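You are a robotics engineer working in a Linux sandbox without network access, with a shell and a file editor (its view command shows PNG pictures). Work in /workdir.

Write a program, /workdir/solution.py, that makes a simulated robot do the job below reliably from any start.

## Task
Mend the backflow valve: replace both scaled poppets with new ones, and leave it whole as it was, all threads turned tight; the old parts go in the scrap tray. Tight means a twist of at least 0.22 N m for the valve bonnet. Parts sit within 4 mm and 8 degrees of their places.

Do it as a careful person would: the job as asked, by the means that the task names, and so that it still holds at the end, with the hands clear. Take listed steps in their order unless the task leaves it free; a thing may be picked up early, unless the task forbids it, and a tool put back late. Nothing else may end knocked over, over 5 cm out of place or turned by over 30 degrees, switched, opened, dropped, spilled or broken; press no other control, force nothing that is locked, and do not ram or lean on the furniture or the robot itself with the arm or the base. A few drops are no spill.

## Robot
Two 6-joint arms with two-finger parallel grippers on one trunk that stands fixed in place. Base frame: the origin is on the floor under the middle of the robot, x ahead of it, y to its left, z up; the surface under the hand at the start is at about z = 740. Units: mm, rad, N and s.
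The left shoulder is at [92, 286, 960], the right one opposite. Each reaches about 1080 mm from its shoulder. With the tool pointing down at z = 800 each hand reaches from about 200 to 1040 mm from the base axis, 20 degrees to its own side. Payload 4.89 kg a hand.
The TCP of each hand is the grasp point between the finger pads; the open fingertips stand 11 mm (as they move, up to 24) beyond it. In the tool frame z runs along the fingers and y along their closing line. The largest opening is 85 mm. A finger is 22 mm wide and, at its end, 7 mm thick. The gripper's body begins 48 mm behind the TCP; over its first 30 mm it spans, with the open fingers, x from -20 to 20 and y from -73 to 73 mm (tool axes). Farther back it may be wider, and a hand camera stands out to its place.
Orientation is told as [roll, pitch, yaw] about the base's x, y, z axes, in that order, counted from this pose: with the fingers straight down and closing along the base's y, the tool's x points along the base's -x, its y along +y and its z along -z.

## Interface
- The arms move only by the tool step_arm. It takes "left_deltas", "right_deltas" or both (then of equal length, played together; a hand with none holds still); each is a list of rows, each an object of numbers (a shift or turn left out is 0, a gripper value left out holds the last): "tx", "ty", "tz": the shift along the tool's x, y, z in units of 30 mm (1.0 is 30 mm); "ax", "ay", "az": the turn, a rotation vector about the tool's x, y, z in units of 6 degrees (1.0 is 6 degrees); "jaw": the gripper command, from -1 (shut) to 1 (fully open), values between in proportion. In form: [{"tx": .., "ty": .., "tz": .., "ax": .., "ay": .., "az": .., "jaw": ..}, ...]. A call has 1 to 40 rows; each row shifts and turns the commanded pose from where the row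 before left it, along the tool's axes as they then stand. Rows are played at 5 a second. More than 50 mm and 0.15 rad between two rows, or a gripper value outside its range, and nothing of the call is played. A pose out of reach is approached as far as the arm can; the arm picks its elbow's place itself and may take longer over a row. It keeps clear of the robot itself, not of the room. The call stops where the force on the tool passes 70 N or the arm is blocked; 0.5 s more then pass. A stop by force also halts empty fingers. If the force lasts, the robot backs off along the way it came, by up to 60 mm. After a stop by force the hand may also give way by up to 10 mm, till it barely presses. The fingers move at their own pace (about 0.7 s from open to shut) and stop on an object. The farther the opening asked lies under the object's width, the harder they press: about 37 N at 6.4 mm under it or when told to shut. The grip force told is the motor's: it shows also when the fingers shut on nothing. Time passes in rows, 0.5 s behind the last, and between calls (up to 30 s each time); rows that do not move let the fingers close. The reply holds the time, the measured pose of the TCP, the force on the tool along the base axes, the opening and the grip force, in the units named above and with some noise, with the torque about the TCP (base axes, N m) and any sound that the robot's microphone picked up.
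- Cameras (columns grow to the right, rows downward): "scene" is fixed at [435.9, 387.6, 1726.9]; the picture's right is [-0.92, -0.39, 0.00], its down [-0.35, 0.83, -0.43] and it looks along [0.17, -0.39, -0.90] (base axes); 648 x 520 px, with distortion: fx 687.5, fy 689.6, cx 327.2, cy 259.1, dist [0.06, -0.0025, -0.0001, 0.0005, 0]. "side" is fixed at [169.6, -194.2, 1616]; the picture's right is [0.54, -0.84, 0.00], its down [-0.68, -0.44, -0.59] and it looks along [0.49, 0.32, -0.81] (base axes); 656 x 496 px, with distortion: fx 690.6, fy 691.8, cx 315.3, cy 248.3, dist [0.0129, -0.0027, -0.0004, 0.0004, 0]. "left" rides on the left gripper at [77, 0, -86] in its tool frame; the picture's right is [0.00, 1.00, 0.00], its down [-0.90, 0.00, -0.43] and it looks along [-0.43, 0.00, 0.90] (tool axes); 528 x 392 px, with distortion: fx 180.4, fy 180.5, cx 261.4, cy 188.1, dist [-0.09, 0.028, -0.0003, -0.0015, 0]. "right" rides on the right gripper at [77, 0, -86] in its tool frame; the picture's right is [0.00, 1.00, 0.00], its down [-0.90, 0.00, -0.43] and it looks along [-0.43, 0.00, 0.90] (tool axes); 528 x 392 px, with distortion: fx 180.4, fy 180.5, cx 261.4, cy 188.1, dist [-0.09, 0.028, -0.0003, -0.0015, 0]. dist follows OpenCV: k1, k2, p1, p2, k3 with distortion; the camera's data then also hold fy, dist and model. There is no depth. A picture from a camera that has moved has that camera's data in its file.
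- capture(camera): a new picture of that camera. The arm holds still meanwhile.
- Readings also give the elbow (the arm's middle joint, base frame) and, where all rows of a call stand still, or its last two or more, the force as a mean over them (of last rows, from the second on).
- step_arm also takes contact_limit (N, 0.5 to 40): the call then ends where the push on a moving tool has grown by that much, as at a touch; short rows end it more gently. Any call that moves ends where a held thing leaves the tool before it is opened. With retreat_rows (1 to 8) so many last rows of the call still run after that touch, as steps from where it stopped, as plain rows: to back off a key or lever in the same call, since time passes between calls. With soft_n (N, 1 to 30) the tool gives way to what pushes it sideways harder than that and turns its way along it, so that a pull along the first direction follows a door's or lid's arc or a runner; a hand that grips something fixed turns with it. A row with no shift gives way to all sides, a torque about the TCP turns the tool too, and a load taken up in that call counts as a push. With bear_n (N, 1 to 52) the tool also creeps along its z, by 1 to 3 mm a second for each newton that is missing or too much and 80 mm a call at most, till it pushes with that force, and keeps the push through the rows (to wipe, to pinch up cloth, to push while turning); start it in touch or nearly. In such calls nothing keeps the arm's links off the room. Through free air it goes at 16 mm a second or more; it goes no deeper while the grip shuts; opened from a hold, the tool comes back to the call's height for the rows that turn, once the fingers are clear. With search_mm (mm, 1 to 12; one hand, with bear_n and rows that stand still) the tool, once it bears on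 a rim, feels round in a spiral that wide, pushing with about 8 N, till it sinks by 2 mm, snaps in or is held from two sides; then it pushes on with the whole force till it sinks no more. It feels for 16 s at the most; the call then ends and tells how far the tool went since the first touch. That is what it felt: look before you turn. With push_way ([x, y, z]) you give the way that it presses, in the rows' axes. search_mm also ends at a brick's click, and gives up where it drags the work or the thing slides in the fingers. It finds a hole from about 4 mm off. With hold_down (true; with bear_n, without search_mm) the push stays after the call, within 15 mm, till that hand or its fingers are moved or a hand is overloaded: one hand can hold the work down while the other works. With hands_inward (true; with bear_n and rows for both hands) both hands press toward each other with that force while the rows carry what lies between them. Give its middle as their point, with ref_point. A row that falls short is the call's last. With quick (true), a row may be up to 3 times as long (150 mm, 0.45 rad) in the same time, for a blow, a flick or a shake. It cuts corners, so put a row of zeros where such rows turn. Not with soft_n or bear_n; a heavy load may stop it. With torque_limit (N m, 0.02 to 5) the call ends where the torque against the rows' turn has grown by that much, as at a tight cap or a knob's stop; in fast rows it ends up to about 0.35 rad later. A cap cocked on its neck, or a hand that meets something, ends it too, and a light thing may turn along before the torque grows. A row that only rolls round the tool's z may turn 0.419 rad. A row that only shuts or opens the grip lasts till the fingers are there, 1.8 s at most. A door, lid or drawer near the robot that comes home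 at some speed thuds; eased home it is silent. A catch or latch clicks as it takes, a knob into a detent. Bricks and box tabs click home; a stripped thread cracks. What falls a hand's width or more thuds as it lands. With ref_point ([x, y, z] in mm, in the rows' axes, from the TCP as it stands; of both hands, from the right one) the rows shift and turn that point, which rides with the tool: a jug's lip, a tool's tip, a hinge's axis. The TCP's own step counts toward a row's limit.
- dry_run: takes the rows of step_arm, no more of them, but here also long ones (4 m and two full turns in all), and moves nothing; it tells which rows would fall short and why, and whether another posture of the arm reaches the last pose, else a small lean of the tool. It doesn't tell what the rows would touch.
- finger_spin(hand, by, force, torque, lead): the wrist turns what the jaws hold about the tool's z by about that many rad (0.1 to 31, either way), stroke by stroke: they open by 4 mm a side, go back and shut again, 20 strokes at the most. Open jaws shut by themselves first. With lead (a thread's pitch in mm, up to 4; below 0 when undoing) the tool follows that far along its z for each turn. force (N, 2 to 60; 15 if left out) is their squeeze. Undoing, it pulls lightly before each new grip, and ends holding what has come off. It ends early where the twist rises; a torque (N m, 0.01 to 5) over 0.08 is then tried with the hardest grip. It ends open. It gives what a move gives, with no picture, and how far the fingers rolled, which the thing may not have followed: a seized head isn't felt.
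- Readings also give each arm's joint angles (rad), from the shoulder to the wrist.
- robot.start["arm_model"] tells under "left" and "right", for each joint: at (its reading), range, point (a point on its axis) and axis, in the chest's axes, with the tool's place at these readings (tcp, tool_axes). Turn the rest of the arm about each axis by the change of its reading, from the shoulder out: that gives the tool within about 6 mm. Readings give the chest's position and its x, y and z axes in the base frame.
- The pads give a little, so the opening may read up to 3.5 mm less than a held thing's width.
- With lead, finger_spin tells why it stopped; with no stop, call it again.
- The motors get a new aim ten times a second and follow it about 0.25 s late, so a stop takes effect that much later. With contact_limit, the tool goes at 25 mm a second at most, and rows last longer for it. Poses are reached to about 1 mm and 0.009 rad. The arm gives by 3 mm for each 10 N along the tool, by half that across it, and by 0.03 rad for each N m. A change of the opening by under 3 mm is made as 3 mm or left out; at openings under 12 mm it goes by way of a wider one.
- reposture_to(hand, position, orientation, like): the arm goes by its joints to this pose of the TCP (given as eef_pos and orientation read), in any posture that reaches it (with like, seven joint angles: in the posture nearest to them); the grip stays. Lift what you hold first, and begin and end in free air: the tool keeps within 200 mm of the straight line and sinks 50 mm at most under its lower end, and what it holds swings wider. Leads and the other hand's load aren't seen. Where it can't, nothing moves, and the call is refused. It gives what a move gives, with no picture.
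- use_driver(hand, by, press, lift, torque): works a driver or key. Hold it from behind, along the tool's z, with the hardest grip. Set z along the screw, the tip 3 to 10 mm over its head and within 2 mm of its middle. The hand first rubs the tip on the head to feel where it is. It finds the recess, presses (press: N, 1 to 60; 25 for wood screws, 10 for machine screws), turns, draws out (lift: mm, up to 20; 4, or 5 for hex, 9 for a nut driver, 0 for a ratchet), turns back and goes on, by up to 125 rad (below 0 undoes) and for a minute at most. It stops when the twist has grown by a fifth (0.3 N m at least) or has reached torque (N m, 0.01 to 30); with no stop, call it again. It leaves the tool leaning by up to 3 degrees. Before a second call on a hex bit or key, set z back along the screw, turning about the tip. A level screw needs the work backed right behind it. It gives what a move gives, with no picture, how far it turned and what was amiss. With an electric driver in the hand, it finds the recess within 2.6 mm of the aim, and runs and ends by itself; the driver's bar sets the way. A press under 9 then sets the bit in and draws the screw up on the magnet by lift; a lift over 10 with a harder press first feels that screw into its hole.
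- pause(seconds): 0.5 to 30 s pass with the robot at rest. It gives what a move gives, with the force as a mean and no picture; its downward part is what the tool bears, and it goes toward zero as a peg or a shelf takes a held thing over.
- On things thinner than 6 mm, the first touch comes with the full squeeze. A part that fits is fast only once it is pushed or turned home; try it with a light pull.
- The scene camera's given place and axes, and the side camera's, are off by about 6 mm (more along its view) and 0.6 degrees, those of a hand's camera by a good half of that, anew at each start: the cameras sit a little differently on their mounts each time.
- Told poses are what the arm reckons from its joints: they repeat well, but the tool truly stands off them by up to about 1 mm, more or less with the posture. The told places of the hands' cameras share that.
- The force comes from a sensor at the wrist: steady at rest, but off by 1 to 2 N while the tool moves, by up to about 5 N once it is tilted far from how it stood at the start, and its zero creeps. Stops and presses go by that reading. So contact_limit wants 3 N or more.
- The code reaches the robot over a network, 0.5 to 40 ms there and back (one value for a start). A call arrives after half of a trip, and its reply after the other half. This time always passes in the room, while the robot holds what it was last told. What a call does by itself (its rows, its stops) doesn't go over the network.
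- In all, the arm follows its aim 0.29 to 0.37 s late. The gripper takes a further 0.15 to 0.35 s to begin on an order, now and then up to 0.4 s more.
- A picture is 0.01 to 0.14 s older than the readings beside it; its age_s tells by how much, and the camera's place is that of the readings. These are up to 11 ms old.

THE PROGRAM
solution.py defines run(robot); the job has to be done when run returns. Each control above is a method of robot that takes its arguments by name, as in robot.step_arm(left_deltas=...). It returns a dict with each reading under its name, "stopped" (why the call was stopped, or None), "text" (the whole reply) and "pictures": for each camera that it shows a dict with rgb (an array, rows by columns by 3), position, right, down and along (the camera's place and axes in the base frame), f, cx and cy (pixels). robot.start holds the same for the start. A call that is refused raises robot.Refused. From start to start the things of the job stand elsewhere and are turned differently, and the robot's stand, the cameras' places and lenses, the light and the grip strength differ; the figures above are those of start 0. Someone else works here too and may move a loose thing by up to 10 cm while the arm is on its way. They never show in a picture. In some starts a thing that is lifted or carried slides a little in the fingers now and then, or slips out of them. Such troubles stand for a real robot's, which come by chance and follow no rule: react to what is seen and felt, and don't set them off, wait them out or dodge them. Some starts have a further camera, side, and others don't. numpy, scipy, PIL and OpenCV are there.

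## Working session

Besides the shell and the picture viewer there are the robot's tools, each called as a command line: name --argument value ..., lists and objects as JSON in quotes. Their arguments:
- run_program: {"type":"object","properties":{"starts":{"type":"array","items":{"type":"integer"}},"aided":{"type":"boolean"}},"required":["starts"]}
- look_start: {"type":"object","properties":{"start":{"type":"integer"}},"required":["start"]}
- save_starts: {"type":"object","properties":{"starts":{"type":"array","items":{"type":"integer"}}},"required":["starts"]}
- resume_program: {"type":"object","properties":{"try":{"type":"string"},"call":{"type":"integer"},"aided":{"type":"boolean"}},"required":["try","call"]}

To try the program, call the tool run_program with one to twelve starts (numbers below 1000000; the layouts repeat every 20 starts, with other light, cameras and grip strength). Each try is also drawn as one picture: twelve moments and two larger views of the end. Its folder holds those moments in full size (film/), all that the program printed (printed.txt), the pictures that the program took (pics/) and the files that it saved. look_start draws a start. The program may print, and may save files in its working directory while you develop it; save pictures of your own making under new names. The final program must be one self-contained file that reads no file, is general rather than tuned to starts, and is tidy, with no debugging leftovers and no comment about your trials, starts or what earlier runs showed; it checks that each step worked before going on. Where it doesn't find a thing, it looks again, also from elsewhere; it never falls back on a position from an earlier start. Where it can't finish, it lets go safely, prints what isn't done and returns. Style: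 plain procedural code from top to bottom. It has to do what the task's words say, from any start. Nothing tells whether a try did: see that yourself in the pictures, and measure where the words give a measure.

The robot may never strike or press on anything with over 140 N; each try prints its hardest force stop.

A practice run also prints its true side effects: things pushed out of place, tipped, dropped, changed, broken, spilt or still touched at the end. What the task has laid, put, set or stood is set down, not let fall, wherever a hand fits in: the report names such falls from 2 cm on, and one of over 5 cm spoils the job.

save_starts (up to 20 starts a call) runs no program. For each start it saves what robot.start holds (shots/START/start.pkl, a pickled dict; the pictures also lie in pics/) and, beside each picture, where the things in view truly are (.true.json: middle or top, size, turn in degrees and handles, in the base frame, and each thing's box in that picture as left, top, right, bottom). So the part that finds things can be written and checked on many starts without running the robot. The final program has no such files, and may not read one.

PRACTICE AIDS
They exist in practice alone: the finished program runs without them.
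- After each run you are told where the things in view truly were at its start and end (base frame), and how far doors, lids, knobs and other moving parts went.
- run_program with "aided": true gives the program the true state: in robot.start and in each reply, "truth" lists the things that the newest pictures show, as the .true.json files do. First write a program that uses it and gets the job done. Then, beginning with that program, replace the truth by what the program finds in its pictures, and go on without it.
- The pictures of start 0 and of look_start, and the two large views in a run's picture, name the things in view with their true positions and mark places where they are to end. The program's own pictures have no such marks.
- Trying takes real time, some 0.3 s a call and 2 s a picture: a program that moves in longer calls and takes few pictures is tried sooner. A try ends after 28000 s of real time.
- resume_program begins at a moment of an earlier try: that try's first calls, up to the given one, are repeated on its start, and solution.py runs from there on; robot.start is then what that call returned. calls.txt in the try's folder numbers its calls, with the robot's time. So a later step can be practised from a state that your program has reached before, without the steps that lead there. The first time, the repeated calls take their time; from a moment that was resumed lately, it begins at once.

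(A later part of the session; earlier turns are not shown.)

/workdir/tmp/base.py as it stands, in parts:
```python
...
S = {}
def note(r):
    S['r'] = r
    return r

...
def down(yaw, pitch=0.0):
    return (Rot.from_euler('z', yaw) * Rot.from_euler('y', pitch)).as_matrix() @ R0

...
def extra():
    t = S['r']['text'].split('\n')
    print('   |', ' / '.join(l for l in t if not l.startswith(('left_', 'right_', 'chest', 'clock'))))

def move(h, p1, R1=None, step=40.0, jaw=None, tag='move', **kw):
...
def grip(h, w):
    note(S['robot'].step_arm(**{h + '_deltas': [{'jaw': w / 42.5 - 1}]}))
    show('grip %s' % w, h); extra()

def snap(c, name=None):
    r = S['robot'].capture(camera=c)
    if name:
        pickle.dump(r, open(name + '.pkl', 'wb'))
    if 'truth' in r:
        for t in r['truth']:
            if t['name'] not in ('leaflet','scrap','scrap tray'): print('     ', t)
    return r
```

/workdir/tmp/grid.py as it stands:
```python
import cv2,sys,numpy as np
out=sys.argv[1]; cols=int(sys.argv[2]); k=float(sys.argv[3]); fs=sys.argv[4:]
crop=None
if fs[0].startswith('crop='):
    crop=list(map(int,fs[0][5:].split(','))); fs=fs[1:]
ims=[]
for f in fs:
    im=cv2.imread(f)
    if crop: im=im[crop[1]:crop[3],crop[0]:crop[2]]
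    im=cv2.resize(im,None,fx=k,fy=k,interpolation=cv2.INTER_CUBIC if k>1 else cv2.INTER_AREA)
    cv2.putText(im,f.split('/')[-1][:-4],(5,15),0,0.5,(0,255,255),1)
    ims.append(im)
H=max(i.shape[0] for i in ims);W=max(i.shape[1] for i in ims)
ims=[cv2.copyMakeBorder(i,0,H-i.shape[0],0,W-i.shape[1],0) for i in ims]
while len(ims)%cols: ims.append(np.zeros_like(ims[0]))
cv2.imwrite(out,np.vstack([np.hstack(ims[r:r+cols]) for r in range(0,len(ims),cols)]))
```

resume_program --try "002_start0" --call 12 --aided true

```text
start 0: the program ran to its end; ended at 169 s after 39 calls; force stops 0; side effects: none; picture: runs/003_start0/film.png
truly, at the start (base frame, mm): poppet middle [733.0, -85.0, 774.0], turned 117.0 degrees; poppet middle [635.0, -213.0, 774.0], turned 69.0 degrees; valve bonnet middle [595.0, 114.0, 831.0], turned -90.0 degrees; valve bonnet middle [595.0, 36.0, 831.0], turned -90.0 degrees; scrap top [635.0, 375.0, 744.0], turned -90.0 degrees; scrap tray middle [635.0, 375.0, 752.0], turned -90.0 degrees; leaflet middle [903.0, -35.0, 873.0], turned -99.0 degrees
truly, at the end (base frame, mm): poppet middle [733.0, -85.0, 774.0], turned 117.0 degrees; poppet middle [635.0, -213.0, 774.0], turned 69.0 degrees; valve spring middle [595.0, 36.0, 812.0], turned -90.0 degrees; spring retainer middle [595.0, 36.0, 838.0], turned -90.0 degrees; valve bonnet middle [595.0, 114.0, 831.0], turned -90.0 degrees; valve bonnet middle [452.0, 36.0, 769.0], turned 90.0 degrees; scaled poppet middle [595.0, 36.0, 818.0], turned -90.0 degrees; scrap top [635.0, 375.0, 744.0], turned -90.0 degrees; scrap tray middle [635.0, 375.0, 752.0], turned -90.0 degrees; leaflet middle [903.0, -35.0, 873.0], turned -99.0 degrees
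  | right joints allow a turn about the tool's z of: [2.443, -3.491]
      {'name': 'poppet', 'centre': [733.0, -85.0, 774.0], 'size': [32.0, 32.0, 68.0], 'yaw': 117.0, 'tilt': 0, 'foot_top_z': [740.0, 808.0]}
      {'name': 'poppet', 'centre': [635.0, -213.0, 774.0], 'size': [32.0, 32.0, 68.0], 'yaw': 69.0, 'tilt': 0, 'foot_top_z': [740.0, 808.0]}
      {'name': 'valve spring', 'centre': [595.0, 36.0, 812.0], 'size': [20.0, 19.0, 40.0], 'yaw': -90.0, 'tilt': 0, 'foot_top_z': [792.0, 832.0]}
      {'name': 'spring retainer', 'centre': [595.0, 36.0, 838.0], 'size': [27.0, 27.0, 12.0], 'yaw': -90.0, 'tilt': 0, 'foot_top_z': [832.0, 844.0]}
      {'name': 'valve bonnet', 'centre': [595.0, 114.0, 831.0], 'size': [53.0, 53.0, 58.0], 'yaw': -90.0, 'tilt': 0, 'foot_top_z': [802.0, 860.0]}
      {'name': 'valve bonnet', 'centre': [452.0, 36.0, 769.0], 'size': [53.0, 53.0, 58.0], 'yaw': 90.0, 'tilt': 0, 'foot_top_z': [740.0, 798.0]}
      {'name': 'scaled poppet', 'centre': [595.0, 36.0, 818.0], 'size': [32.0, 32.0, 68.0], 'yaw': -90.0, 'tilt': 0, 'foot_top_z': [784.0, 852.0]}
move t 167.2 p [529.8, 35.9, 830.6] o [0.0, -0.497, 0.0] F [2.7, 0.5, 0.9] T [0.0, 0.42, 0.01] w 60.7 g 0.1 stop None pics []
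   | right joints allow a turn about the tool's z of: [2.443, -3.665]
      {'name': 'poppet', 'centre': [733.0, -85.0, 774.0], 'size': [32.0, 32.0, 68.0], 'yaw': 117.0, 'tilt': 0, 'foot_top_z': [740.0, 808.0]}
      {'name': 'poppet', 'centre': [635.0, -213.0, 774.0], 'size': [32.0, 32.0, 68.0], 'yaw': 69.0, 'tilt': 0, 'foot_top_z': [740.0, 808.0]}
      {'name': 'valve spring', 'centre': [595.0, 36.0, 812.0], 'size': [20.0, 19.0, 40.0], 'yaw': -90.0, 'tilt': 0, 'foot_top_z': [792.0, 832.0]}
      {'name': 'spring retainer', 'centre': [595.0, 36.0, 838.0], 'size': [27.0, 27.0, 12.0], 'yaw': -90.0, 'tilt': 0, 'foot_top_z': [832.0, 844.0]}
      {'name': 'valve bonnet', 'centre': [595.0, 114.0, 831.0], 'size': [53.0, 53.0, 58.0], 'yaw': -90.0, 'tilt': 0, 'foot_top_z': [802.0, 860.0]}
      {'name': 'valve bonnet', 'centre': [452.0, 36.0, 769.0], 'size': [53.0, 53.0, 58.0], 'yaw': 90.0, 'tilt': 0, 'foot_top_z': [740.0, 798.0]}
      {'name': 'scaled poppet', 'centre': [595.0, 36.0, 818.0], 'size': [32.0, 32.0, 68.0], 'yaw': -90.0, 'tilt': 0, 'foot_top_z': [784.0, 852.0]}
move t 168.7 p [560.2, 35.8, 899.9] o [0.002, -0.002, 0.002] F [0.6, 0.8, 0.0] T [-0.11, 0.09, -0.01] w 60.7 g 0.1 stop None pics []
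   | right joints allow a turn about the tool's z of: [2.443, -3.491]
```

```bash
cd /workdir; grep -v "^      {" runs/003_start0/printed.txt | grep -v "joints allow" | cut -c1-300; ls runs/003_start0/pics; cat runs/003_start0/calls.txt | tr '\n' ';'
```

```text
start t 134.6 p [594.3, 35.7, 856.5] o [0.006, 0.007, 2.009] F [1.0, 0.0, 0.1] T [0.0, 0.16, 0.0] w 58.5 g 0.1 stop None pics []
move t 135.4 p [595.3, 35.8, 851.8] o [0.006, 0.007, 2.009] F [0.3, 0.3, 0.1] T [-0.05, 0.04, 0.0] w 58.5 g 0.0 stop None pics []
grip 30 t 136.9 p [595.1, 35.8, 851.6] o [0.007, 0.007, 2.009] F [0.6, 0.4, 0.8] T [-0.08, 0.19, -0.01] w 38.9 g 33.8 stop None pics []
move t 137.7 p [594.9, 36.1, 852.7] o [0.007, 0.007, 2.009] F [0.7, 0.4, -2.6] T [-0.06, 0.11, 0.0] w 38.9 g 32.8 stop None pics []
pause t 138.7 p [594.9, 36.1, 852.9] o [0.005, 0.007, 2.009] F [0.7, 0.4, -2.3] T [-0.05, 0.11, 0.0] w 38.9 g 33.3 stop None pics []
move t 139.6 p [595.1, 35.8, 854.9] o [0.005, 0.007, 2.009] F [0.9, 0.4, -3.4] T [-0.05, 0.13, 0.0] w 38.9 g 33.3 stop None pics []
pause t 140.6 p [595.1, 35.8, 854.8] o [0.005, 0.007, 2.009] F [1.0, 0.3, -3.0] T [-0.05, 0.16, -0.01] w 38.9 g 33.0 stop None pics []
move t 141.4 p [595.0, 35.7, 857.8] o [0.005, 0.007, 2.009] F [0.4, -0.2, -2.8] T [0.03, 0.06, -0.01] w 38.9 g 32.9 stop None pics []
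pause t 142.4 p [595.1, 35.7, 857.7] o [0.005, 0.007, 2.009] F [0.5, -0.2, -2.5] T [0.01, 0.08, -0.01] w 38.9 g 33.1 stop None pics []
move t 143.3 p [595.1, 35.8, 863.4] o [0.005, 0.007, 2.009] F [1.0, 0.0, -3.1] T [-0.01, 0.16, -0.01] w 38.9 g 33.3 stop None pics []
pause t 144.3 p [595.1, 35.8, 863.4] o [0.005, 0.007, 2.009] F [1.3, 0.1, -3.1] T [-0.02, 0.18, -0.02] w 38.9 g 33.7 stop None pics []
move t 145.3 p [595.1, 35.8, 873.6] o [0.005, 0.007, 2.009] F [1.1, -0.2, -3.0] T [0.02, 0.16, 0.0] w 38.9 g 33.9 stop None pics []
pause t 146.3 p [595.1, 35.8, 873.5] o [0.005, 0.007, 2.009] F [1.1, -0.2, -3.2] T [0.02, 0.16, 0.0] w 38.9 g 32.9 stop None pics []
move t 147.8 p [595.1, 35.6, 893.7] o [0.005, 0.007, 2.009] F [0.5, 0.0, -2.9] T [0.0, 0.08, -0.01] w 38.9 g 32.5 stop None pics []
pause t 148.8 p [595.1, 35.6, 893.8] o [0.005, 0.007, 2.009] F [0.9, 0.0, -2.9] T [-0.01, 0.14, -0.02] w 38.9 g 33.1 stop None pics []
move t 150.7 p [595.3, 35.5, 924.3] o [0.005, 0.007, 2.009] F [0.6, -0.3, -3.5] T [0.04, 0.09, -0.01] w 38.9 g 33.0 stop None pics []
pause t 151.7 p [595.3, 35.5, 924.2] o [0.005, 0.007, 2.009] F [0.6, -0.2, -3.3] T [0.02, 0.1, -0.01] w 38.9 g 33.3 stop None pics []
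move t 155.3 p [595.2, 35.9, 943.2] o [-0.004, -0.003, 0.005] F [0.1, 0.4, -3.3] T [-0.07, 0.03, -0.01] w 38.9 g 33.3 stop None pics []
move t 156.8 p [449.4, 36.6, 944.5] o [0.002, 0.002, -0.002] F [1.0, 0.1, -3.1] T [-0.01, 0.16, 0.0] w 38.9 g 33.4 stop None pics []
move t 158.2 p [450.0, 36.4, 800.2] o [0.004, 0.0, -0.002] F [0.8, -0.3, -2.7] T [0.05, 0.1, 0.01] w 38.9 g 32.9 stop None pics []
move t 159.9 p [451.0, 36.1, 783.7] o [0.002, 0.002, -0.002] F [1.2, 0.8, -2.0] T [-0.1, 0.14, 0.01] w 38.9 g 32.4 stop stopped in row 1 (right hand): the force on the tool changed by as much as was asked; the commanded pose now lies on the row's line, as far along as the tool got pics []
grip 60 t 161.3 p [451.0, 36.1, 783.8] o [0.002, 0.002, -0.002] F [1.2, 0.5, 0.7] T [-0.08, 0.16, 0.01] w 60.7 g 0.0 stop None pics []
move t 162.6 p [449.4, 36.1, 899.7] o [-0.002, -0.007, -0.002] F [0.0, 0.1, -0.3] T [0.0, 0.01, -0.01] w 60.7 g 0.0 stop None pics []
move t 164.0 p [594.8, 36.6, 899.8] o [0.0, 0.01, 0.009] F [1.3, 0.7, 0.1] T [-0.11, 0.19, 0.0] w 60.7 g 0.0 stop None pics []
move t 164.9 p [595.0, 35.9, 864.4] o [-0.003, -0.004, -0.002] F [0.9, 0.6, 0.4] T [-0.07, 0.14, 0.01] w 60.7 g 0.2 stop None pics []
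move t 165.8 p [560.0, 36.2, 864.9] o [0.005, -0.002, -0.002] F [0.9, 0.2, 1.0] T [-0.01, 0.15, 0.0] w 60.3 g 0.1 stop None pics []
move t 167.2 p [529.8, 35.9, 830.6] o [0.0, -0.497, 0.0] F [2.7, 0.5, 0.9] T [0.0, 0.42, 0.01] w 60.7 g 0.1 stop None pics []
move t 168.7 p [560.2, 35.8, 899.9] o [0.002, -0.002, 0.002] F [0.6, 0.8, 0.0] T [-0.11, 0.09, -0.01] w 60.7 g 0.1 stop None pics []
036_side.json
036_side.png
037_right.json
037_right.png
039_right.json
039_right.png
041_right.json
041_right.png
047_right.json
047_right.png
049_right.json
049_right.png
050_side.json
050_side.png
051_scene.json
051_scene.png
053_right.json
053_right.png
055_right.json
055_right.png
057_right.json
057_right.png
1 1.7 s step_arm;2 1.7 s capture;3 3.4 s step_arm;4 3.4 s capture;5 5.8 s step_arm;6 5.8 s capture;7 7.2 s step_arm;8 7.2 s capture;9 65.4 s finger_spin;10 65.4 s capture;11 65.4 s capture;12 133.6 s finger_spin;13 134.6 s pause;14 135.4 s step_arm;15 136.9 s step_arm;16 137.7 s step_arm;17 138.7 s pause;18 139.6 s step_arm;19 140.6 s pause;20 141.4 s step_arm;21 142.4 s pause;22 143.3 s step_arm;23 144.3 s pause;24 145.3 s step_arm;25 146.3 s pause;26 147.8 s step_arm;27 148.8 s pause;28 150.7 s step_arm;29 151.7 s pause;30 151.7 s capture;31 151.7 s capture;32 155.3 s step_arm;33 155.3 s capture;34 156.8 s step_arm;35 156.8 s capture;36 158.2 s step_arm;37 159.9 s step_arm;38 161.3 s step_arm;39 162.6 s step_arm;40 162.6 s capture;41 164.0 s step_arm;42 164.0 s capture;43 164.0 s capture;44 164.1 s capture;45 164.9 s step_arm;46 164.9 s capture;47 165.8 s step_arm;48 165.8 s capture;49 167.2 s step_arm;50 167.2 s capture;51 168.7 s step_arm;
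```

```bash
cd /workdir; P=runs/003_start0/pics; python3 tmp/grid.py tmp/g.png 3 2.5 crop=140,70,400,300 $P/037_right.png $P/047_right.png $P/049_right.png $P/053_right.png $P/055_right.png $P/057_right.png
```

```text
(no output)
```

View /workdir/tmp/g.png

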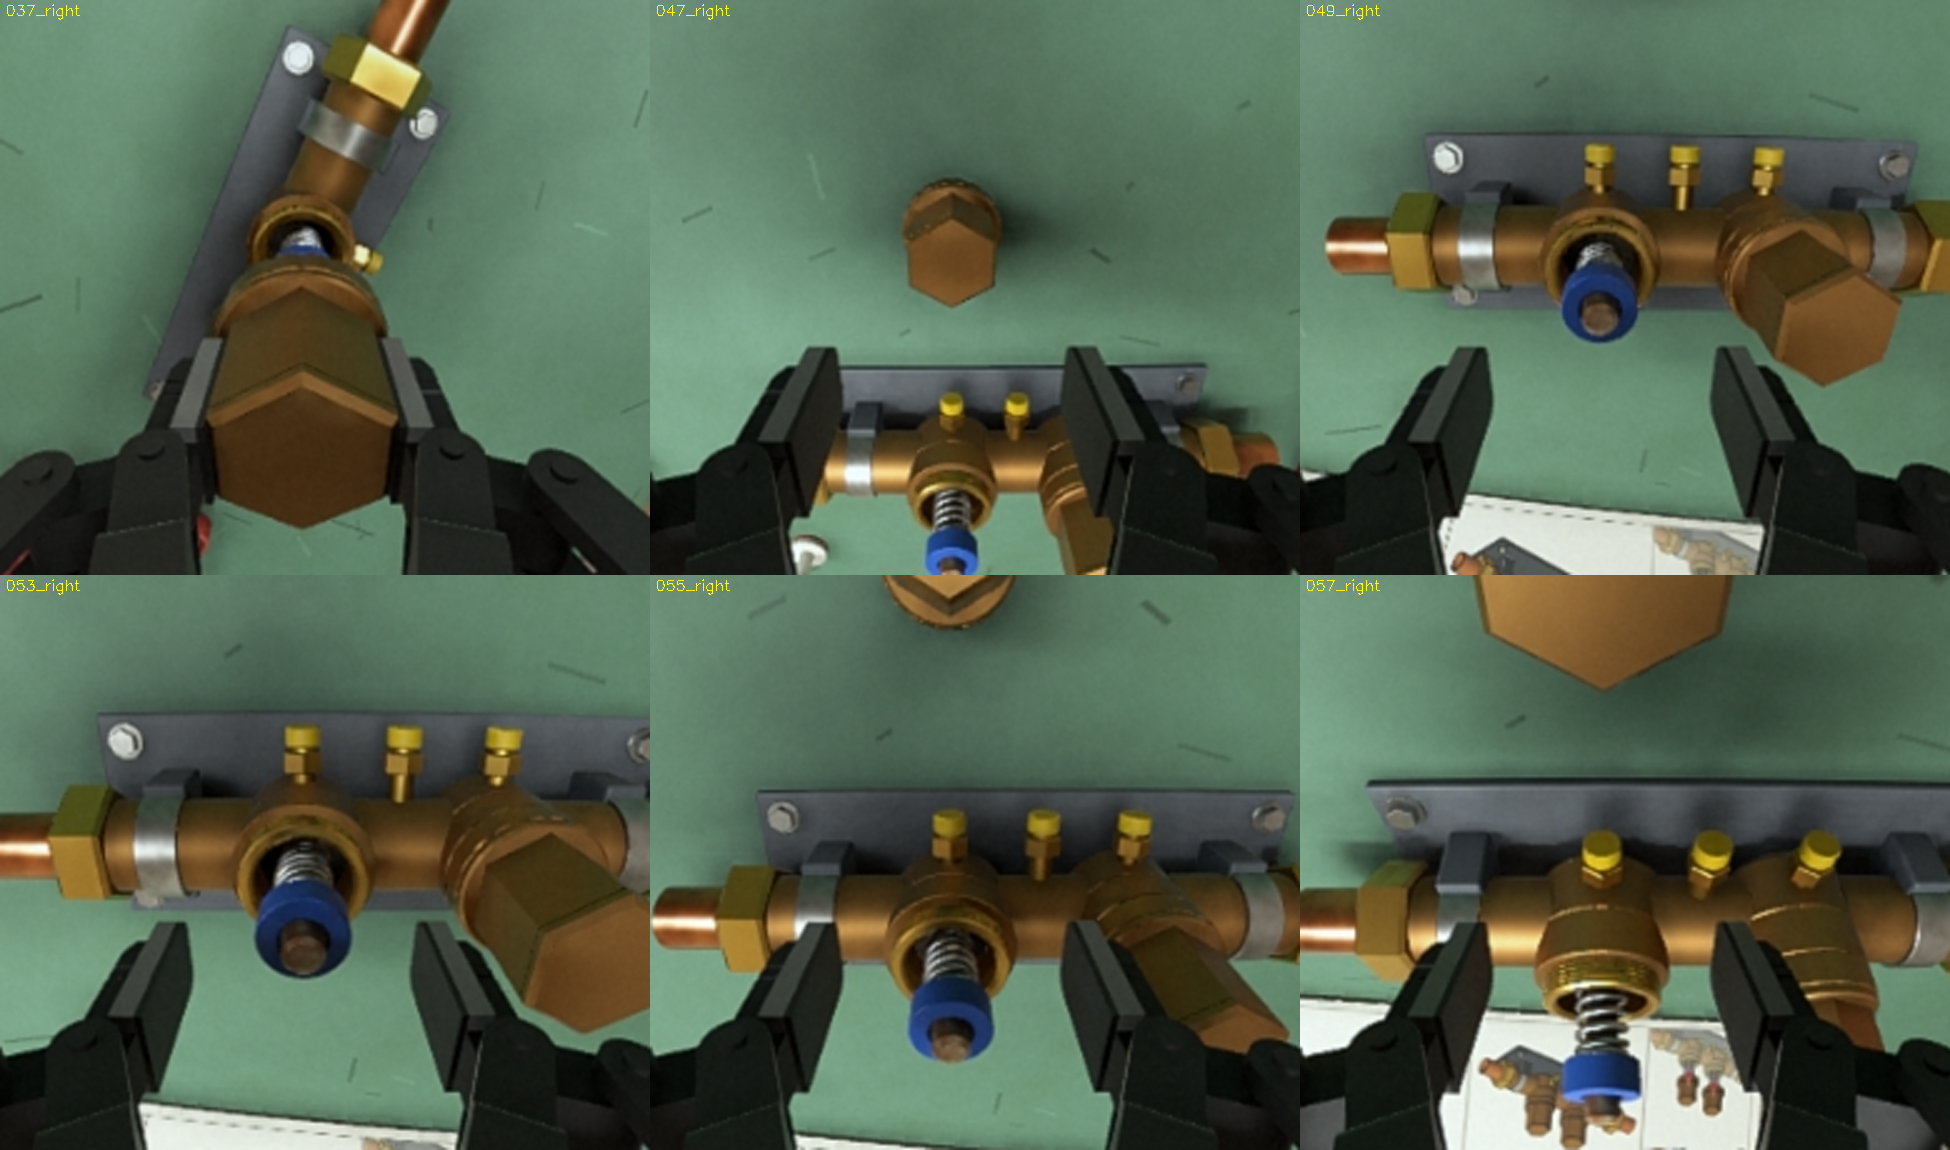

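```bash
cd /workdir; python3 - <<'E'
s=open('tmp/base.py').read()
s=s.replace("""    print('   |', ' / '.join(l for l in t if not l.startswith(('left_', 'right_', 'chest', 'clock'))))""","""    t = [l for l in t if not l.startswith(('left_', 'right_', 'chest', 'clock')) and 'joints allow' not in l]
    if t: print('   |', ' / '.join(t))""")
s=s.replace("""            if t['name'] not in ('leaflet','scrap','scrap tray'): print('     ', t)""","""            pass
        print('      {', '; '.join('%s %s %s/%s' % (t['name'].split()[-1] if t['name'] != 'scaled poppet' else 'old', [int(v) for v in t['centre']], int(t['yaw']), t['tilt']) for t in r['truth'] if t['name'] not in ('leaflet', 'scrap', 'scrap tray')))""")
open('tmp/base.py','w').write(s)
E
cat > tmp/e3.py <<'E'

def run(robot):
    S['robot'] = robot
    note(robot.pause(seconds=0.5))
    h = 'right'
    D = down(0)
    x, y = 595, 36
    # retainer
    move(h, [x, y, 890], D, jaw=45)
    move(h, [x, y, 857], D, contact_limit=5)
    snap(h)
    grip(h, 22)
    snap(h)
    for d in ([3, 0, 0], [-3, 0, 0], [0, 0, 0]):
        move(h, np.array([x, y, 857]) + d, D, step=1, contact_limit=4); snap(h)
    move(h, [x, y, 900], D); snap(h)
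    move(h, [450, -40, 900], D)
    move(h, [450, -40, 775], D)
    move(h, [450, -40, 755], D, step=2, contact_limit=3)
    grip(h, 45); snap(h)
    move(h, [450, -40, 800], D); snap(h)
    move(h, [450, -40, 900], D); snap(h)
    # spring
    move(h, [x, y, 890], D, jaw=40); snap(h)
    move(h, [x, y, 840], D, contact_limit=5)
    snap(h)
    grip(h, 16); snap(h)
    move(h, [x, y, 915], D); snap(h)
    move(h, [450, -110, 915], D)
    move(h, [450, -110, 798], D); snap(h)
    move(h, [450, -110, 780], D, step=2, contact_limit=3)
    grip(h, 40); snap(h)
    move(h, [450, -110, 830], D); snap(h)
    move(h, [450, -110, 900], D); snap(h)
    # poppet
    move(h, [x, y, 890], D, jaw=35); snap(h)
    move(h, [x, y, 852], D, contact_limit=5)
    snap(h)
    grip(h, 6); snap(h)
    move(h, [x, y, 858], D)
    for d in ([5, 0, 0], [-5, 0, 0], [0, 0, 0], [0, 5, 0], [0, -5, 0], [0, 0, 0]):
        move(h, np.array([x, y, 858]) + d, D, step=1, contact_limit=4); snap(h)
    move(h, [x, y, 915], D); snap(h)
    move(h, [450, -180, 915], D); snap(h)
    move(h, [450, -180, 818], D); snap(h)
    move(h, [450, -180, 800], D, step=2, contact_limit=3)
    grip(h, 35); snap(h)
    move(h, [450, -180, 850], D); snap(h)
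    move(h, [450, -180, 900], D); snap(h)
    move(h, [x, y, 890], D, jaw=85); snap(h)
    move(h, [x + 77, y, 890], D); snap(h)
    move(h, [x - 30, y, 860], D); snap(h)
    move(h, [x - 30, y, 900], D)
    # fingertip length
    for w in (0, 20, 40):
        move(h, [x, 114, 895], D, jaw=w); grip(h, w); snap(h)
        move(h, [x, 114, 870], D, step=1, contact_limit=3)
        move(h, [x, 114, 895], D)
E
cat tmp/base.py tmp/e3.py > solution.py
```

```text
(no output)
```

resume_program --try "003_start0" --call 51 --aided true

```text
start 0: the program ran to its end; ended at 261 s after 95 calls; force stops 0; side effects: none; picture: runs/004_start0/film.png
truly, at the start (base frame, mm): poppet middle [733.0, -85.0, 774.0], turned 117.0 degrees; poppet middle [635.0, -213.0, 774.0], turned 69.0 degrees; valve bonnet middle [595.0, 114.0, 831.0], turned -90.0 degrees; valve bonnet middle [595.0, 36.0, 831.0], turned -90.0 degrees; scrap top [635.0, 375.0, 744.0], turned -90.0 degrees; scrap tray middle [635.0, 375.0, 752.0], turned -90.0 degrees; leaflet middle [903.0, -35.0, 873.0], turned -99.0 degrees
truly, at the end (base frame, mm): poppet middle [733.0, -85.0, 774.0], turned 117.0 degrees; poppet middle [635.0, -213.0, 774.0], turned 69.0 degrees; valve spring middle [449.0, -110.0, 760.0], turned -89.0 degrees; spring retainer middle [450.0, -40.0, 746.0], turned -90.0 degrees; valve bonnet middle [595.0, 114.0, 831.0], turned -90.0 degrees; valve bonnet middle [452.0, 36.0, 769.0], turned 90.0 degrees; scaled poppet middle [450.0, -180.0, 774.0], turned -90.0 degrees; scrap top [635.0, 375.0, 744.0], turned -90.0 degrees; scrap tray middle [635.0, 375.0, 752.0], turned -90.0 degrees; leaflet middle [903.0, -35.0, 873.0], turned -99.0 degrees
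et [595, 114, 831] -90/0; bonnet [452, 36, 769] 90/0; old [450, -180, 774] -90/0
move t 244.6 p [595.3, 114.2, 882.7] o [-0.002, 0.0, -0.004] F [0.6, 0.4, 1.2] T [-0.04, 0.07, 0.0] w 0.0 g 26.9 stop stopped in row 15 (right hand): the force on the tool changed by as much as was asked; the commanded pose now lies on the row's line, as far along as the tool got pics []
   | stopped in row 15 (right hand): the force on the tool changed by as much as was asked; the commanded pose now lies on the row's line, as far along as the tool got
move t 245.4 p [595.1, 114.2, 895.2] o [-0.002, -0.002, -0.004] F [0.3, -0.2, 0.3] T [0.02, 0.05, 0.0] w 0.0 g 29.1 stop None pics []
move t 246.9 p [595.1, 114.1, 895.3] o [0.007, 0.002, 0.006] F [1.0, 0.0, -0.2] T [-0.01, 0.14, -0.01] w 20.0 g 0.0 stop None pics []
grip 20 t 247.8 p [595.1, 114.1, 895.3] o [0.007, 0.002, 0.006] F [1.0, 0.2, -0.1] T [-0.05, 0.14, -0.01] w 20.0 g 0.0 stop None pics []
      { poppet [733, -85, 774] 117/0; poppet [635, -213, 774] 69/0; spring [449, -110, 760] -89/0; retainer [450, -40, 746] -90/0; bonnet [595, 114, 831] -90/0; bonnet [452, 36, 769] 90/0; old [450, -180, 774] -90/0
move t 251.2 p [595.3, 114.0, 883.2] o [-0.002, 0.005, 0.005] F [1.0, 0.8, 1.4] T [-0.12, 0.16, 0.02] w 20.0 g 0.2 stop stopped in row 15 (right hand): the force on the tool changed by as much as was asked; the commanded pose now lies on the row's line, as far along as the tool got pics []
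   | stopped in row 15 (right hand): the force on the tool changed by as much as was asked; the commanded pose now lies on the row's line, as far along as the tool got
move t 252.1 p [594.2, 113.6, 894.6] o [0.002, -0.002, -0.004] F [-0.3, 0.8, -0.1] T [-0.11, -0.03, 0.0] w 20.0 g 0.0 stop None pics []
move t 253.6 p [595.2, 114.2, 895.6] o [-0.002, 0.003, 0.002] F [0.5, -0.1, 1.0] T [0.01, 0.08, 0.0] w 40.0 g 0.0 stop None pics []
grip 40 t 254.4 p [595.2, 114.2, 895.6] o [-0.002, 0.003, 0.002] F [0.8, 0.3, 0.8] T [-0.05, 0.12, -0.01] w 40.0 g 0.0 stop None pics []
      { poppet [733, -85, 774] 117/0; poppet [635, -213, 774] 69/0; spring [449, -110, 760] -89/0; retainer [450, -40, 746] -90/0; bonnet [595, 114, 831] -90/0; bonnet [452, 36, 769] 90/0; old [450, -180, 774] -90/0
move t 260.3 p [595.2, 114.6, 869.8] o [0.002, -0.003, 0.002] F [0.8, 0.4, 0.3] T [-0.05, 0.14, 0.02] w 40.0 g 0.0 stop None pics []
move t 261.1 p [595.4, 113.4, 894.6] o [0.0, 0.004, 0.002] F [0.6, 0.5, 0.6] T [-0.07, 0.1, 0.0] w 40.0 g 0.1 stop None pics []
```

```bash
cd /workdir; cat runs/004_start0/printed.txt | sed 's/ pics \[\]//; s/stop None//; s/poppet \[733, -85, 774\] 117\/0; //; s/poppet \[635, -213, 774\] 69\/0; //; s/bonnet \[595, 114, 831\] -90\/0; //; s/bonnet \[452, 36, 769\] 90\/0//' | cut -c1-200; ls runs/004_start0/pics/*.png | xargs -n1 basename | tr '\n' ' '
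```

```text
move t 171.2 p [594.7, 36.2, 889.8] o [-0.002, 0.003, 0.002] F [0.8, -0.3, -0.4] T [0.03, 0.12, 0.01] w 44.8 g 0.1 
move t 173.2 p [594.8, 36.2, 857.4] o [0.0, -0.002, -0.005] F [0.3, 0.4, -0.2] T [-0.06, 0.06, 0.02] w 44.8 g 0.1 
      { spring [595, 36, 812] -90/0; retainer [595, 36, 838] -90/0; ; old [595, 36, 818] -90/0
grip 22 t 175.3 p [594.8, 36.2, 857.4] o [0.0, -0.002, -0.005] F [0.3, 0.0, -0.1] T [0.0, 0.06, 0.02] w 26.6 g 21.5 
      { spring [595, 36, 812] -90/0; retainer [595, 36, 838] -90/0; ; old [595, 36, 818] -90/0
move t 176.8 p [597.5, 35.8, 857.4] o [0.0, 0.0, -0.004] F [0.4, 0.9, 0.2] T [-0.13, 0.1, 0.0] w 26.6 g 21.2 stop stopped in row 4 (right hand): the force on the tool changed by as much as was asked; 
   | stopped in row 4 (right hand): the force on the tool changed by as much as was asked; the commanded pose now lies on the row's line, as far along as the tool got
      { spring [597, 36, 812] -90/0; retainer [598, 36, 838] -90/0; ; old [597, 36, 818] -90/0
move t 178.7 p [592.8, 36.3, 857.5] o [0.0, -0.002, 0.005] F [1.7, 0.1, 1.8] T [-0.01, 0.27, 0.0] w 26.6 g 21.0 stop stopped in row 6 (right hand): the force on the tool changed by as much as was aske
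   | stopped in row 6 (right hand): the force on the tool changed by as much as was asked; the commanded pose now lies on the row's line, as far along as the tool got
      { spring [594, 36, 812] -89/0; retainer [593, 36, 838] -89/0; ; old [594, 36, 818] -89/0
move t 180.0 p [594.7, 35.7, 857.3] o [0.0, 0.0, -0.002] F [0.4, 0.4, 3.4] T [0.0, 0.26, 0.0] w 26.6 g 21.6 
      { spring [594, 36, 812] -89/0; retainer [595, 36, 838] -90/0; ; old [594, 36, 818] -89/0
move t 181.1 p [595.9, 36.0, 898.8] o [0.0, -0.002, -0.003] F [0.5, 0.5, -0.6] T [-0.07, 0.07, -0.01] w 26.6 g 21.3 
      { spring [595, 36, 812] -89/0; retainer [596, 36, 879] -90/0; ; old [595, 36, 818] -89/0
move t 182.7 p [450.2, -40.5, 900.5] o [0.002, 0.002, 0.005] F [1.3, 0.3, 1.2] T [-0.04, 0.2, 0.0] w 26.6 g 21.3 
move t 184.2 p [450.1, -40.4, 774.9] o [-0.002, 0.005, -0.002] F [0.8, -0.3, 0.8] T [0.03, 0.13, 0.01] w 26.6 g 21.5 
move t 186.0 p [450.1, -40.4, 765.6] o [-0.002, 0.005, -0.002] F [1.5, -0.1, 1.0] T [0.03, 0.22, 0.02] w 26.6 g 21.6 stop stopped in row 7 (right hand): the force on the tool changed by as much as was
   | stopped in row 7 (right hand): the force on the tool changed by as much as was asked; the commanded pose now lies on the row's line, as far along as the tool got
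grip 45 t 187.5 p [450.0, -40.5, 765.5] o [0.002, -0.004, -0.002] F [1.0, -0.1, 0.3] T [0.01, 0.15, 0.02] w 45.1 g 0.0 
      { retainer [450, -40, 746] -90/0; 
move t 188.4 p [450.0, -39.5, 800.1] o [-0.009, 0.002, -0.002] F [0.6, 0.5, 0.0] T [-0.07, 0.09, 0.0] w 45.1 g 0.1 
      { retainer [450, -40, 746] -90/0; 
move t 189.6 p [449.7, -40.7, 900.0] o [0.002, 0.0, 0.0] F [0.8, 0.5, 0.3] T [-0.07, 0.13, -0.01] w 45.1 g 0.1 
      { retainer [450, -40, 746] -90/0; 
move t 191.3 p [595.2, 36.5, 890.0] o [0.0, 0.003, 0.0] F [0.1, 0.4, -0.1] T [-0.06, 0.0, 0.0] w 40.0 g 0.0 
      { spring [595, 36, 812] -89/0; retainer [450, -40, 746] -90/0; ; old [595, 36, 818] -89/0
move t 193.9 p [595.5, 36.4, 840.0] o [0.002, 0.0, 0.0] F [1.2, 0.3, 1.0] T [-0.06, 0.19, 0.01] w 40.0 g 0.1 
      { spring [595, 36, 812] -89/0; retainer [450, -40, 746] -90/0; ; old [595, 36, 818] -89/0
grip 16 t 195.9 p [595.5, 36.4, 840.1] o [0.002, 0.0, 0.0] F [1.4, 0.1, 1.1] T [-0.03, 0.21, 0.01] w 20.4 g 20.9 
      { spring [595, 37, 812] -90/0; retainer [450, -40, 746] -90/0; ; old [595, 36, 818] -89/0
move t 196.9 p [594.3, 36.0, 915.5] o [0.002, 0.0, 0.0] F [1.1, -0.7, 0.4] T [0.11, 0.16, 0.0] w 20.4 g 20.7 
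      { spring [594, 36, 887] -90/0; retainer [450, -40, 746] -90/0; ; old [595, 36, 818] -89/0
move t 198.8 p [450.2, -110.6, 914.6] o [-0.002, -0.005, 0.0] F [0.6, 0.6, 0.6] T [-0.09, 0.09, 0.0] w 20.4 g 21.0 
move t 200.0 p [450.4, -109.8, 797.4] o [0.003, 0.006, 0.0] F [0.4, -0.9, 0.5] T [0.12, 0.08, 0.01] w 20.4 g 21.3 
      { spring [449, -110, 769] -89/0; retainer [450, -40, 746] -90/0; 
move t 202.0 p [450.1, -109.8, 788.6] o [-0.005, 0.002, 0.0] F [0.7, 0.5, 0.8] T [-0.06, 0.09, 0.01] w 20.4 g 20.9 stop stopped in row 7 (right hand): the force on the tool changed by as much as was a
   | stopped in row 7 (right hand): the force on the tool changed by as much as was asked; the commanded pose now lies on the row's line, as far along as the tool got
grip 40 t 203.2 p [450.0, -109.8, 788.6] o [-0.005, 0.002, 0.0] F [0.9, 0.5, 0.5] T [-0.08, 0.13, 0.01] w 40.3 g 0.2 
      { spring [449, -110, 760] -89/0; retainer [450, -40, 746] -90/0; 
move t 204.3 p [450.1, -110.0, 830.2] o [-0.002, -0.007, 0.0] F [0.6, 0.3, -0.3] T [-0.03, 0.09, -0.02] w 40.3 g 0.1 
      { spring [449, -110, 760] -89/0; retainer [450, -40, 746] -90/0; 
move t 205.3 p [450.2, -110.8, 899.5] o [0.005, 0.002, 0.0] F [0.6, -0.2, 0.4] T [0.02, 0.09, -0.01] w 40.3 g 0.2 
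      { spring [449, -110, 760] -89/0; retainer [450, -40, 746] -90/0; 
move t 207.2 p [593.7, 37.4, 889.8] o [0.002, 0.004, 0.0] F [1.0, 0.0, 0.4] T [-0.01, 0.14, 0.0] w 35.5 g 0.0 
      { spring [449, -110, 760] -89/0; retainer [450, -40, 746] -90/0; ; old [595, 36, 818] -89/0
move t 209.4 p [595.7, 35.7, 852.6] o [-0.004, -0.002, 0.0] F [0.9, 0.1, 0.8] T [-0.03, 0.15, 0.0] w 35.5 g 0.0 
      { spring [449, -110, 760] -89/0; retainer [450, -40, 746] -90/0; ; old [595, 36, 818] -89/0
grip 6 t 211.5 p [595.7, 35.7, 852.6] o [-0.004, -0.002, 0.0] F [1.0, 0.5, 0.9] T [-0.08, 0.15, 0.01] w 11.8 g 22.5 
      { spring [449, -110, 760] -89/0; retainer [450, -40, 746] -90/0; ; old [595, 36, 818] -90/0
move t 212.3 p [595.8, 35.6, 857.4] o [-0.004, -0.002, 0.0] F [1.0, -0.1, 0.2] T [0.02, 0.16, 0.0] w 11.8 g 22.5 
move t 214.0 p [598.8, 36.0, 858.3] o [0.002, 0.007, 0.0] F [-1.7, -1.3, 0.0] T [-0.04, 0.3, -0.02] w 11.8 g 22.4 
      { spring [449, -110, 760] -89/0; retainer [450, -40, 746] -90/0; ; old [597, 36, 824] -90/1
move t 216.4 p [593.9, 36.3, 858.3] o [0.003, -0.009, 0.0] F [1.5, 0.0, -0.3] T [0.0, 0.22, 0.01] w 11.8 g 22.6 stop stopped in row 9 (right hand): the force on the tool changed by as much as was aske
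   | stopped in row 9 (right hand): the force on the tool changed by as much as was asked; the commanded pose now lies on the row's line, as far along as the tool got
      { spring [449, -110, 760] -89/0; retainer [450, -40, 746] -90/0; ; old [593, 36, 824] -90/2
move t 217.5 p [594.9, 35.9, 857.5] o [0.0, -0.002, -0.002] F [1.2, 0.6, 0.3] T [-0.08, 0.17, 0.0] w 11.8 g 22.4 
      { spring [449, -110, 760] -89/0; retainer [450, -40, 746] -90/0; ; old [594, 36, 823] -90/1
move t 219.2 p [594.7, 38.1, 858.4] o [-0.004, 0.0, 0.005] F [1.8, -0.5, 0.3] T [0.04, 0.21, -0.01] w 11.8 g 22.2 stop stopped in row 6 (right hand): the force on the tool changed by as much as was as
   | stopped in row 6 (right hand): the force on the tool changed by as much as was asked; the commanded pose now lies on the row's line, as far along as the tool got
      { spring [449, -110, 760] -89/0; retainer [450, -40, 746] -90/0; ; old [594, 38, 824] -89/2
move t 221.6 p [594.9, 33.2, 857.9] o [0.014, 0.002, 0.004] F [1.4, 0.8, -0.3] T [-0.05, 0.18, 0.0] w 11.8 g 21.6 stop stopped in row 8 (right hand): the force on the tool changed by as much as was as
   | stopped in row 8 (right hand): the force on the tool changed by as much as was asked; the commanded pose now lies on the row's line, as far along as the tool got
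      { spring [449, -110, 760] -89/0; retainer [450, -40, 746] -90/0; ; old [594, 34, 823] -90/2
move t 222.9 p [595.0, 35.7, 857.8] o [-0.01, 0.0, -0.003] F [0.7, 0.3, 0.0] T [-0.06, 0.11, 0.0] w 11.8 g 22.5 
      { spring [449, -110, 760] -89/0; retainer [450, -40, 746] -90/0; ; old [594, 35, 823] -90/1
move t 224.0 p [594.7, 36.6, 914.7] o [-0.002, 0.004, -0.004] F [1.0, -0.3, -0.2] T [0.03, 0.14, -0.01] w 11.8 g 22.0 
      { spring [449, -110, 760] -89/0; retainer [450, -40, 746] -90/0; ; old [594, 37, 880] -90/1
move t 226.0 p [450.2, -181.2, 914.2] o [0.006, 0.0, 0.005] F [1.1, 0.1, 0.2] T [-0.01, 0.18, 0.0] w 11.8 g 22.7 
      { spring [449, -110, 760] -89/0; retainer [450, -40, 746] -90/0; ; old [449, -181, 879] -89/2
move t 227.3 p [450.6, -180.0, 817.7] o [-0.003, -0.002, -0.003] F [1.2, 0.1, 0.3] T [-0.01, 0.17, 0.02] w 11.8 g 22.5 
      { spring [449, -110, 760] -89/0; retainer [450, -40, 746] -90/0; ; old [450, -180, 783] -90/2
move t 229.1 p [450.7, -179.8, 809.4] o [-0.003, 0.0, -0.003] F [1.1, 0.3, 0.9] T [-0.03, 0.15, 0.01] w 11.8 g 22.1 stop stopped in row 7 (right hand): the force on the tool changed by as much as was 
   | stopped in row 7 (right hand): the force on the tool changed by as much as was asked; the commanded pose now lies on the row's line, as far along as the tool got
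grip 35 t 230.6 p [450.6, -179.8, 809.4] o [-0.003, 0.0, -0.003] F [0.7, 0.3, 0.9] T [-0.04, 0.1, 0.0] w 34.8 g 0.0 
      { spring [449, -110, 760] -89/0; retainer [450, -40, 746] -90/0; ; old [450, -180, 774] -90/0
move t 231.7 p [449.3, -180.5, 850.2] o [0.005, 0.004, 0.005] F [1.0, 0.4, -0.5] T [-0.06, 0.15, 0.0] w 34.8 g 0.1 
      { spring [449, -110, 760] -89/0; retainer [450, -40, 746] -90/0; ; old [450, -180, 774] -90/0
move t 232.7 p [450.4, -179.9, 900.1] o [-0.002, -0.005, -0.003] F [0.7, 0.2, 0.1] T [-0.03, 0.11, -0.01] w 34.8 g 0.0 
      { spring [449, -110, 760] -89/0; retainer [450, -40, 746] -90/0; ; old [450, -180, 774] -90/0
move t 234.8 p [594.0, 37.2, 889.0] o [-0.003, 0.0, -0.004] F [0.7, -0.2, 0.2] T [0.03, 0.1, 0.01] w 84.7 g 0.0 
      { spring [449, -110, 760] -89/0; retainer [450, -40, 746] -90/0; ; old [450, -180, 774] -90/0
move t 236.0 p [673.0, 35.4, 890.3] o [0.004, 0.003, 0.003] F [0.5, 0.8, 0.3] T [-0.11, 0.07, 0.0] w 84.7 g 0.0 
      { 
move t 237.3 p [563.8, 36.2, 859.8] o [0.004, -0.002, 0.003] F [0.3, -0.1, 0.8] T [0.02, 0.07, 0.0] w 84.7 g 0.1 
      { spring [449, -110, 760] -89/0; retainer [450, -40, 746] -90/0; ; old [450, -180, 774] -90/0
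move t 238.3 p [565.6, 36.0, 899.7] o [-0.003, -0.002, 0.003] F [0.8, -0.4, 0.4] T [0.06, 0.13, -0.01] w 84.7 g 0.0 
move t 240.2 p [595.1, 114.0, 895.1] o [-0.002, -0.002, -0.004] F [1.1, 0.5, 0.0] T [-0.08, 0.15, -0.01] w 0.0 g 29.0 
grip 0 t 241.1 p [595.1, 114.0, 895.1] o [-0.002, -0.002, -0.004] F [1.0, 0.3, 0.2] T [-0.05, 0.12, -0.01] w 0.0 g 28.6 
      { spring [449, -110, 760] -89/0; retainer [450, -40, 746] -90/0; ; old [450, -180, 774] -90/0
move t 244.6 p [595.3, 114.2, 882.7] o [-0.002, 0.0, -0.004] F [0.6, 0.4, 1.2] T [-0.04, 0.07, 0.0] w 0.0 g 26.9 stop stopped in row 15 (right hand): the force on the tool changed by as much as was as
   | stopped in row 15 (right hand): the force on the tool changed by as much as was asked; the commanded pose now lies on the row's line, as far along as the tool got
move t 245.4 p [595.1, 114.2, 895.2] o [-0.002, -0.002, -0.004] F [0.3, -0.2, 0.3] T [0.02, 0.05, 0.0] w 0.0 g 29.1 
move t 246.9 p [595.1, 114.1, 895.3] o [0.007, 0.002, 0.006] F [1.0, 0.0, -0.2] T [-0.01, 0.14, -0.01] w 20.0 g 0.0 
grip 20 t 247.8 p [595.1, 114.1, 895.3] o [0.007, 0.002, 0.006] F [1.0, 0.2, -0.1] T [-0.05, 0.14, -0.01] w 20.0 g 0.0 
      { spring [449, -110, 760] -89/0; retainer [450, -40, 746] -90/0; ; old [450, -180, 774] -90/0
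move t 251.2 p [595.3, 114.0, 883.2] o [-0.002, 0.005, 0.005] F [1.0, 0.8, 1.4] T [-0.12, 0.16, 0.02] w 20.0 g 0.2 stop stopped in row 15 (right hand): the force on the tool changed by as much as was 
   | stopped in row 15 (right hand): the force on the tool changed by as much as was asked; the commanded pose now lies on the row's line, as far along as the tool got
move t 252.1 p [594.2, 113.6, 894.6] o [0.002, -0.002, -0.004] F [-0.3, 0.8, -0.1] T [-0.11, -0.03, 0.0] w 20.0 g 0.0 
move t 253.6 p [595.2, 114.2, 895.6] o [-0.002, 0.003, 0.002] F [0.5, -0.1, 1.0] T [0.01, 0.08, 0.0] w 40.0 g 0.0 
grip 40 t 254.4 p [595.2, 114.2, 895.6] o [-0.002, 0.003, 0.002] F [0.8, 0.3, 0.8] T [-0.05, 0.12, -0.01] w 40.0 g 0.0 
      { spring [449, -110, 760] -89/0; retainer [450, -40, 746] -90/0; ; old [450, -180, 774] -90/0
move t 260.3 p [595.2, 114.6, 869.8] o [0.002, -0.003, 0.002] F [0.8, 0.4, 0.3] T [-0.05, 0.14, 0.02] w 40.0 g 0.0 
move t 261.1 p [595.4, 113.4, 894.6] o [0.0, 0.004, 0.002] F [0.6, 0.5, 0.6] T [-0.07, 0.1, 0.0] w 40.0 g 0.1 
065_right.png 067_right.png 069_right.png 072_right.png 074_right.png 076_right.png 081_right.png 084_right.png 086_right.png 088_right.png 090_right.png 092_right.png 094_right.png 098_right.png 101_right.png 103_right.png 105_right.png 107_right.png 110_right.png 112_right.png 115_right.png 117_right.png 119_right.png 121_right.png 124_right.png 126_right.png 128_right.png 130_right.png 132_right.png 135_right.png 137_right.png 139_right.png 142_right.png 144_right.png 146_right.png 150_right.png 156_right.png 161_right.png 
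```

```bash
cd /workdir; P=runs/004_start0/pics; python3 tmp/grid.py tmp/g.png 4 2.6 crop=170,110,355,300 $P/{067,076,084,088,092,094,098,103,107,110,126,132}_right.png; python3 tmp/grid.py tmp/g2.png 2 1.8 $P/{139,142,146,150}_right.png
```

```text
(no output)
```

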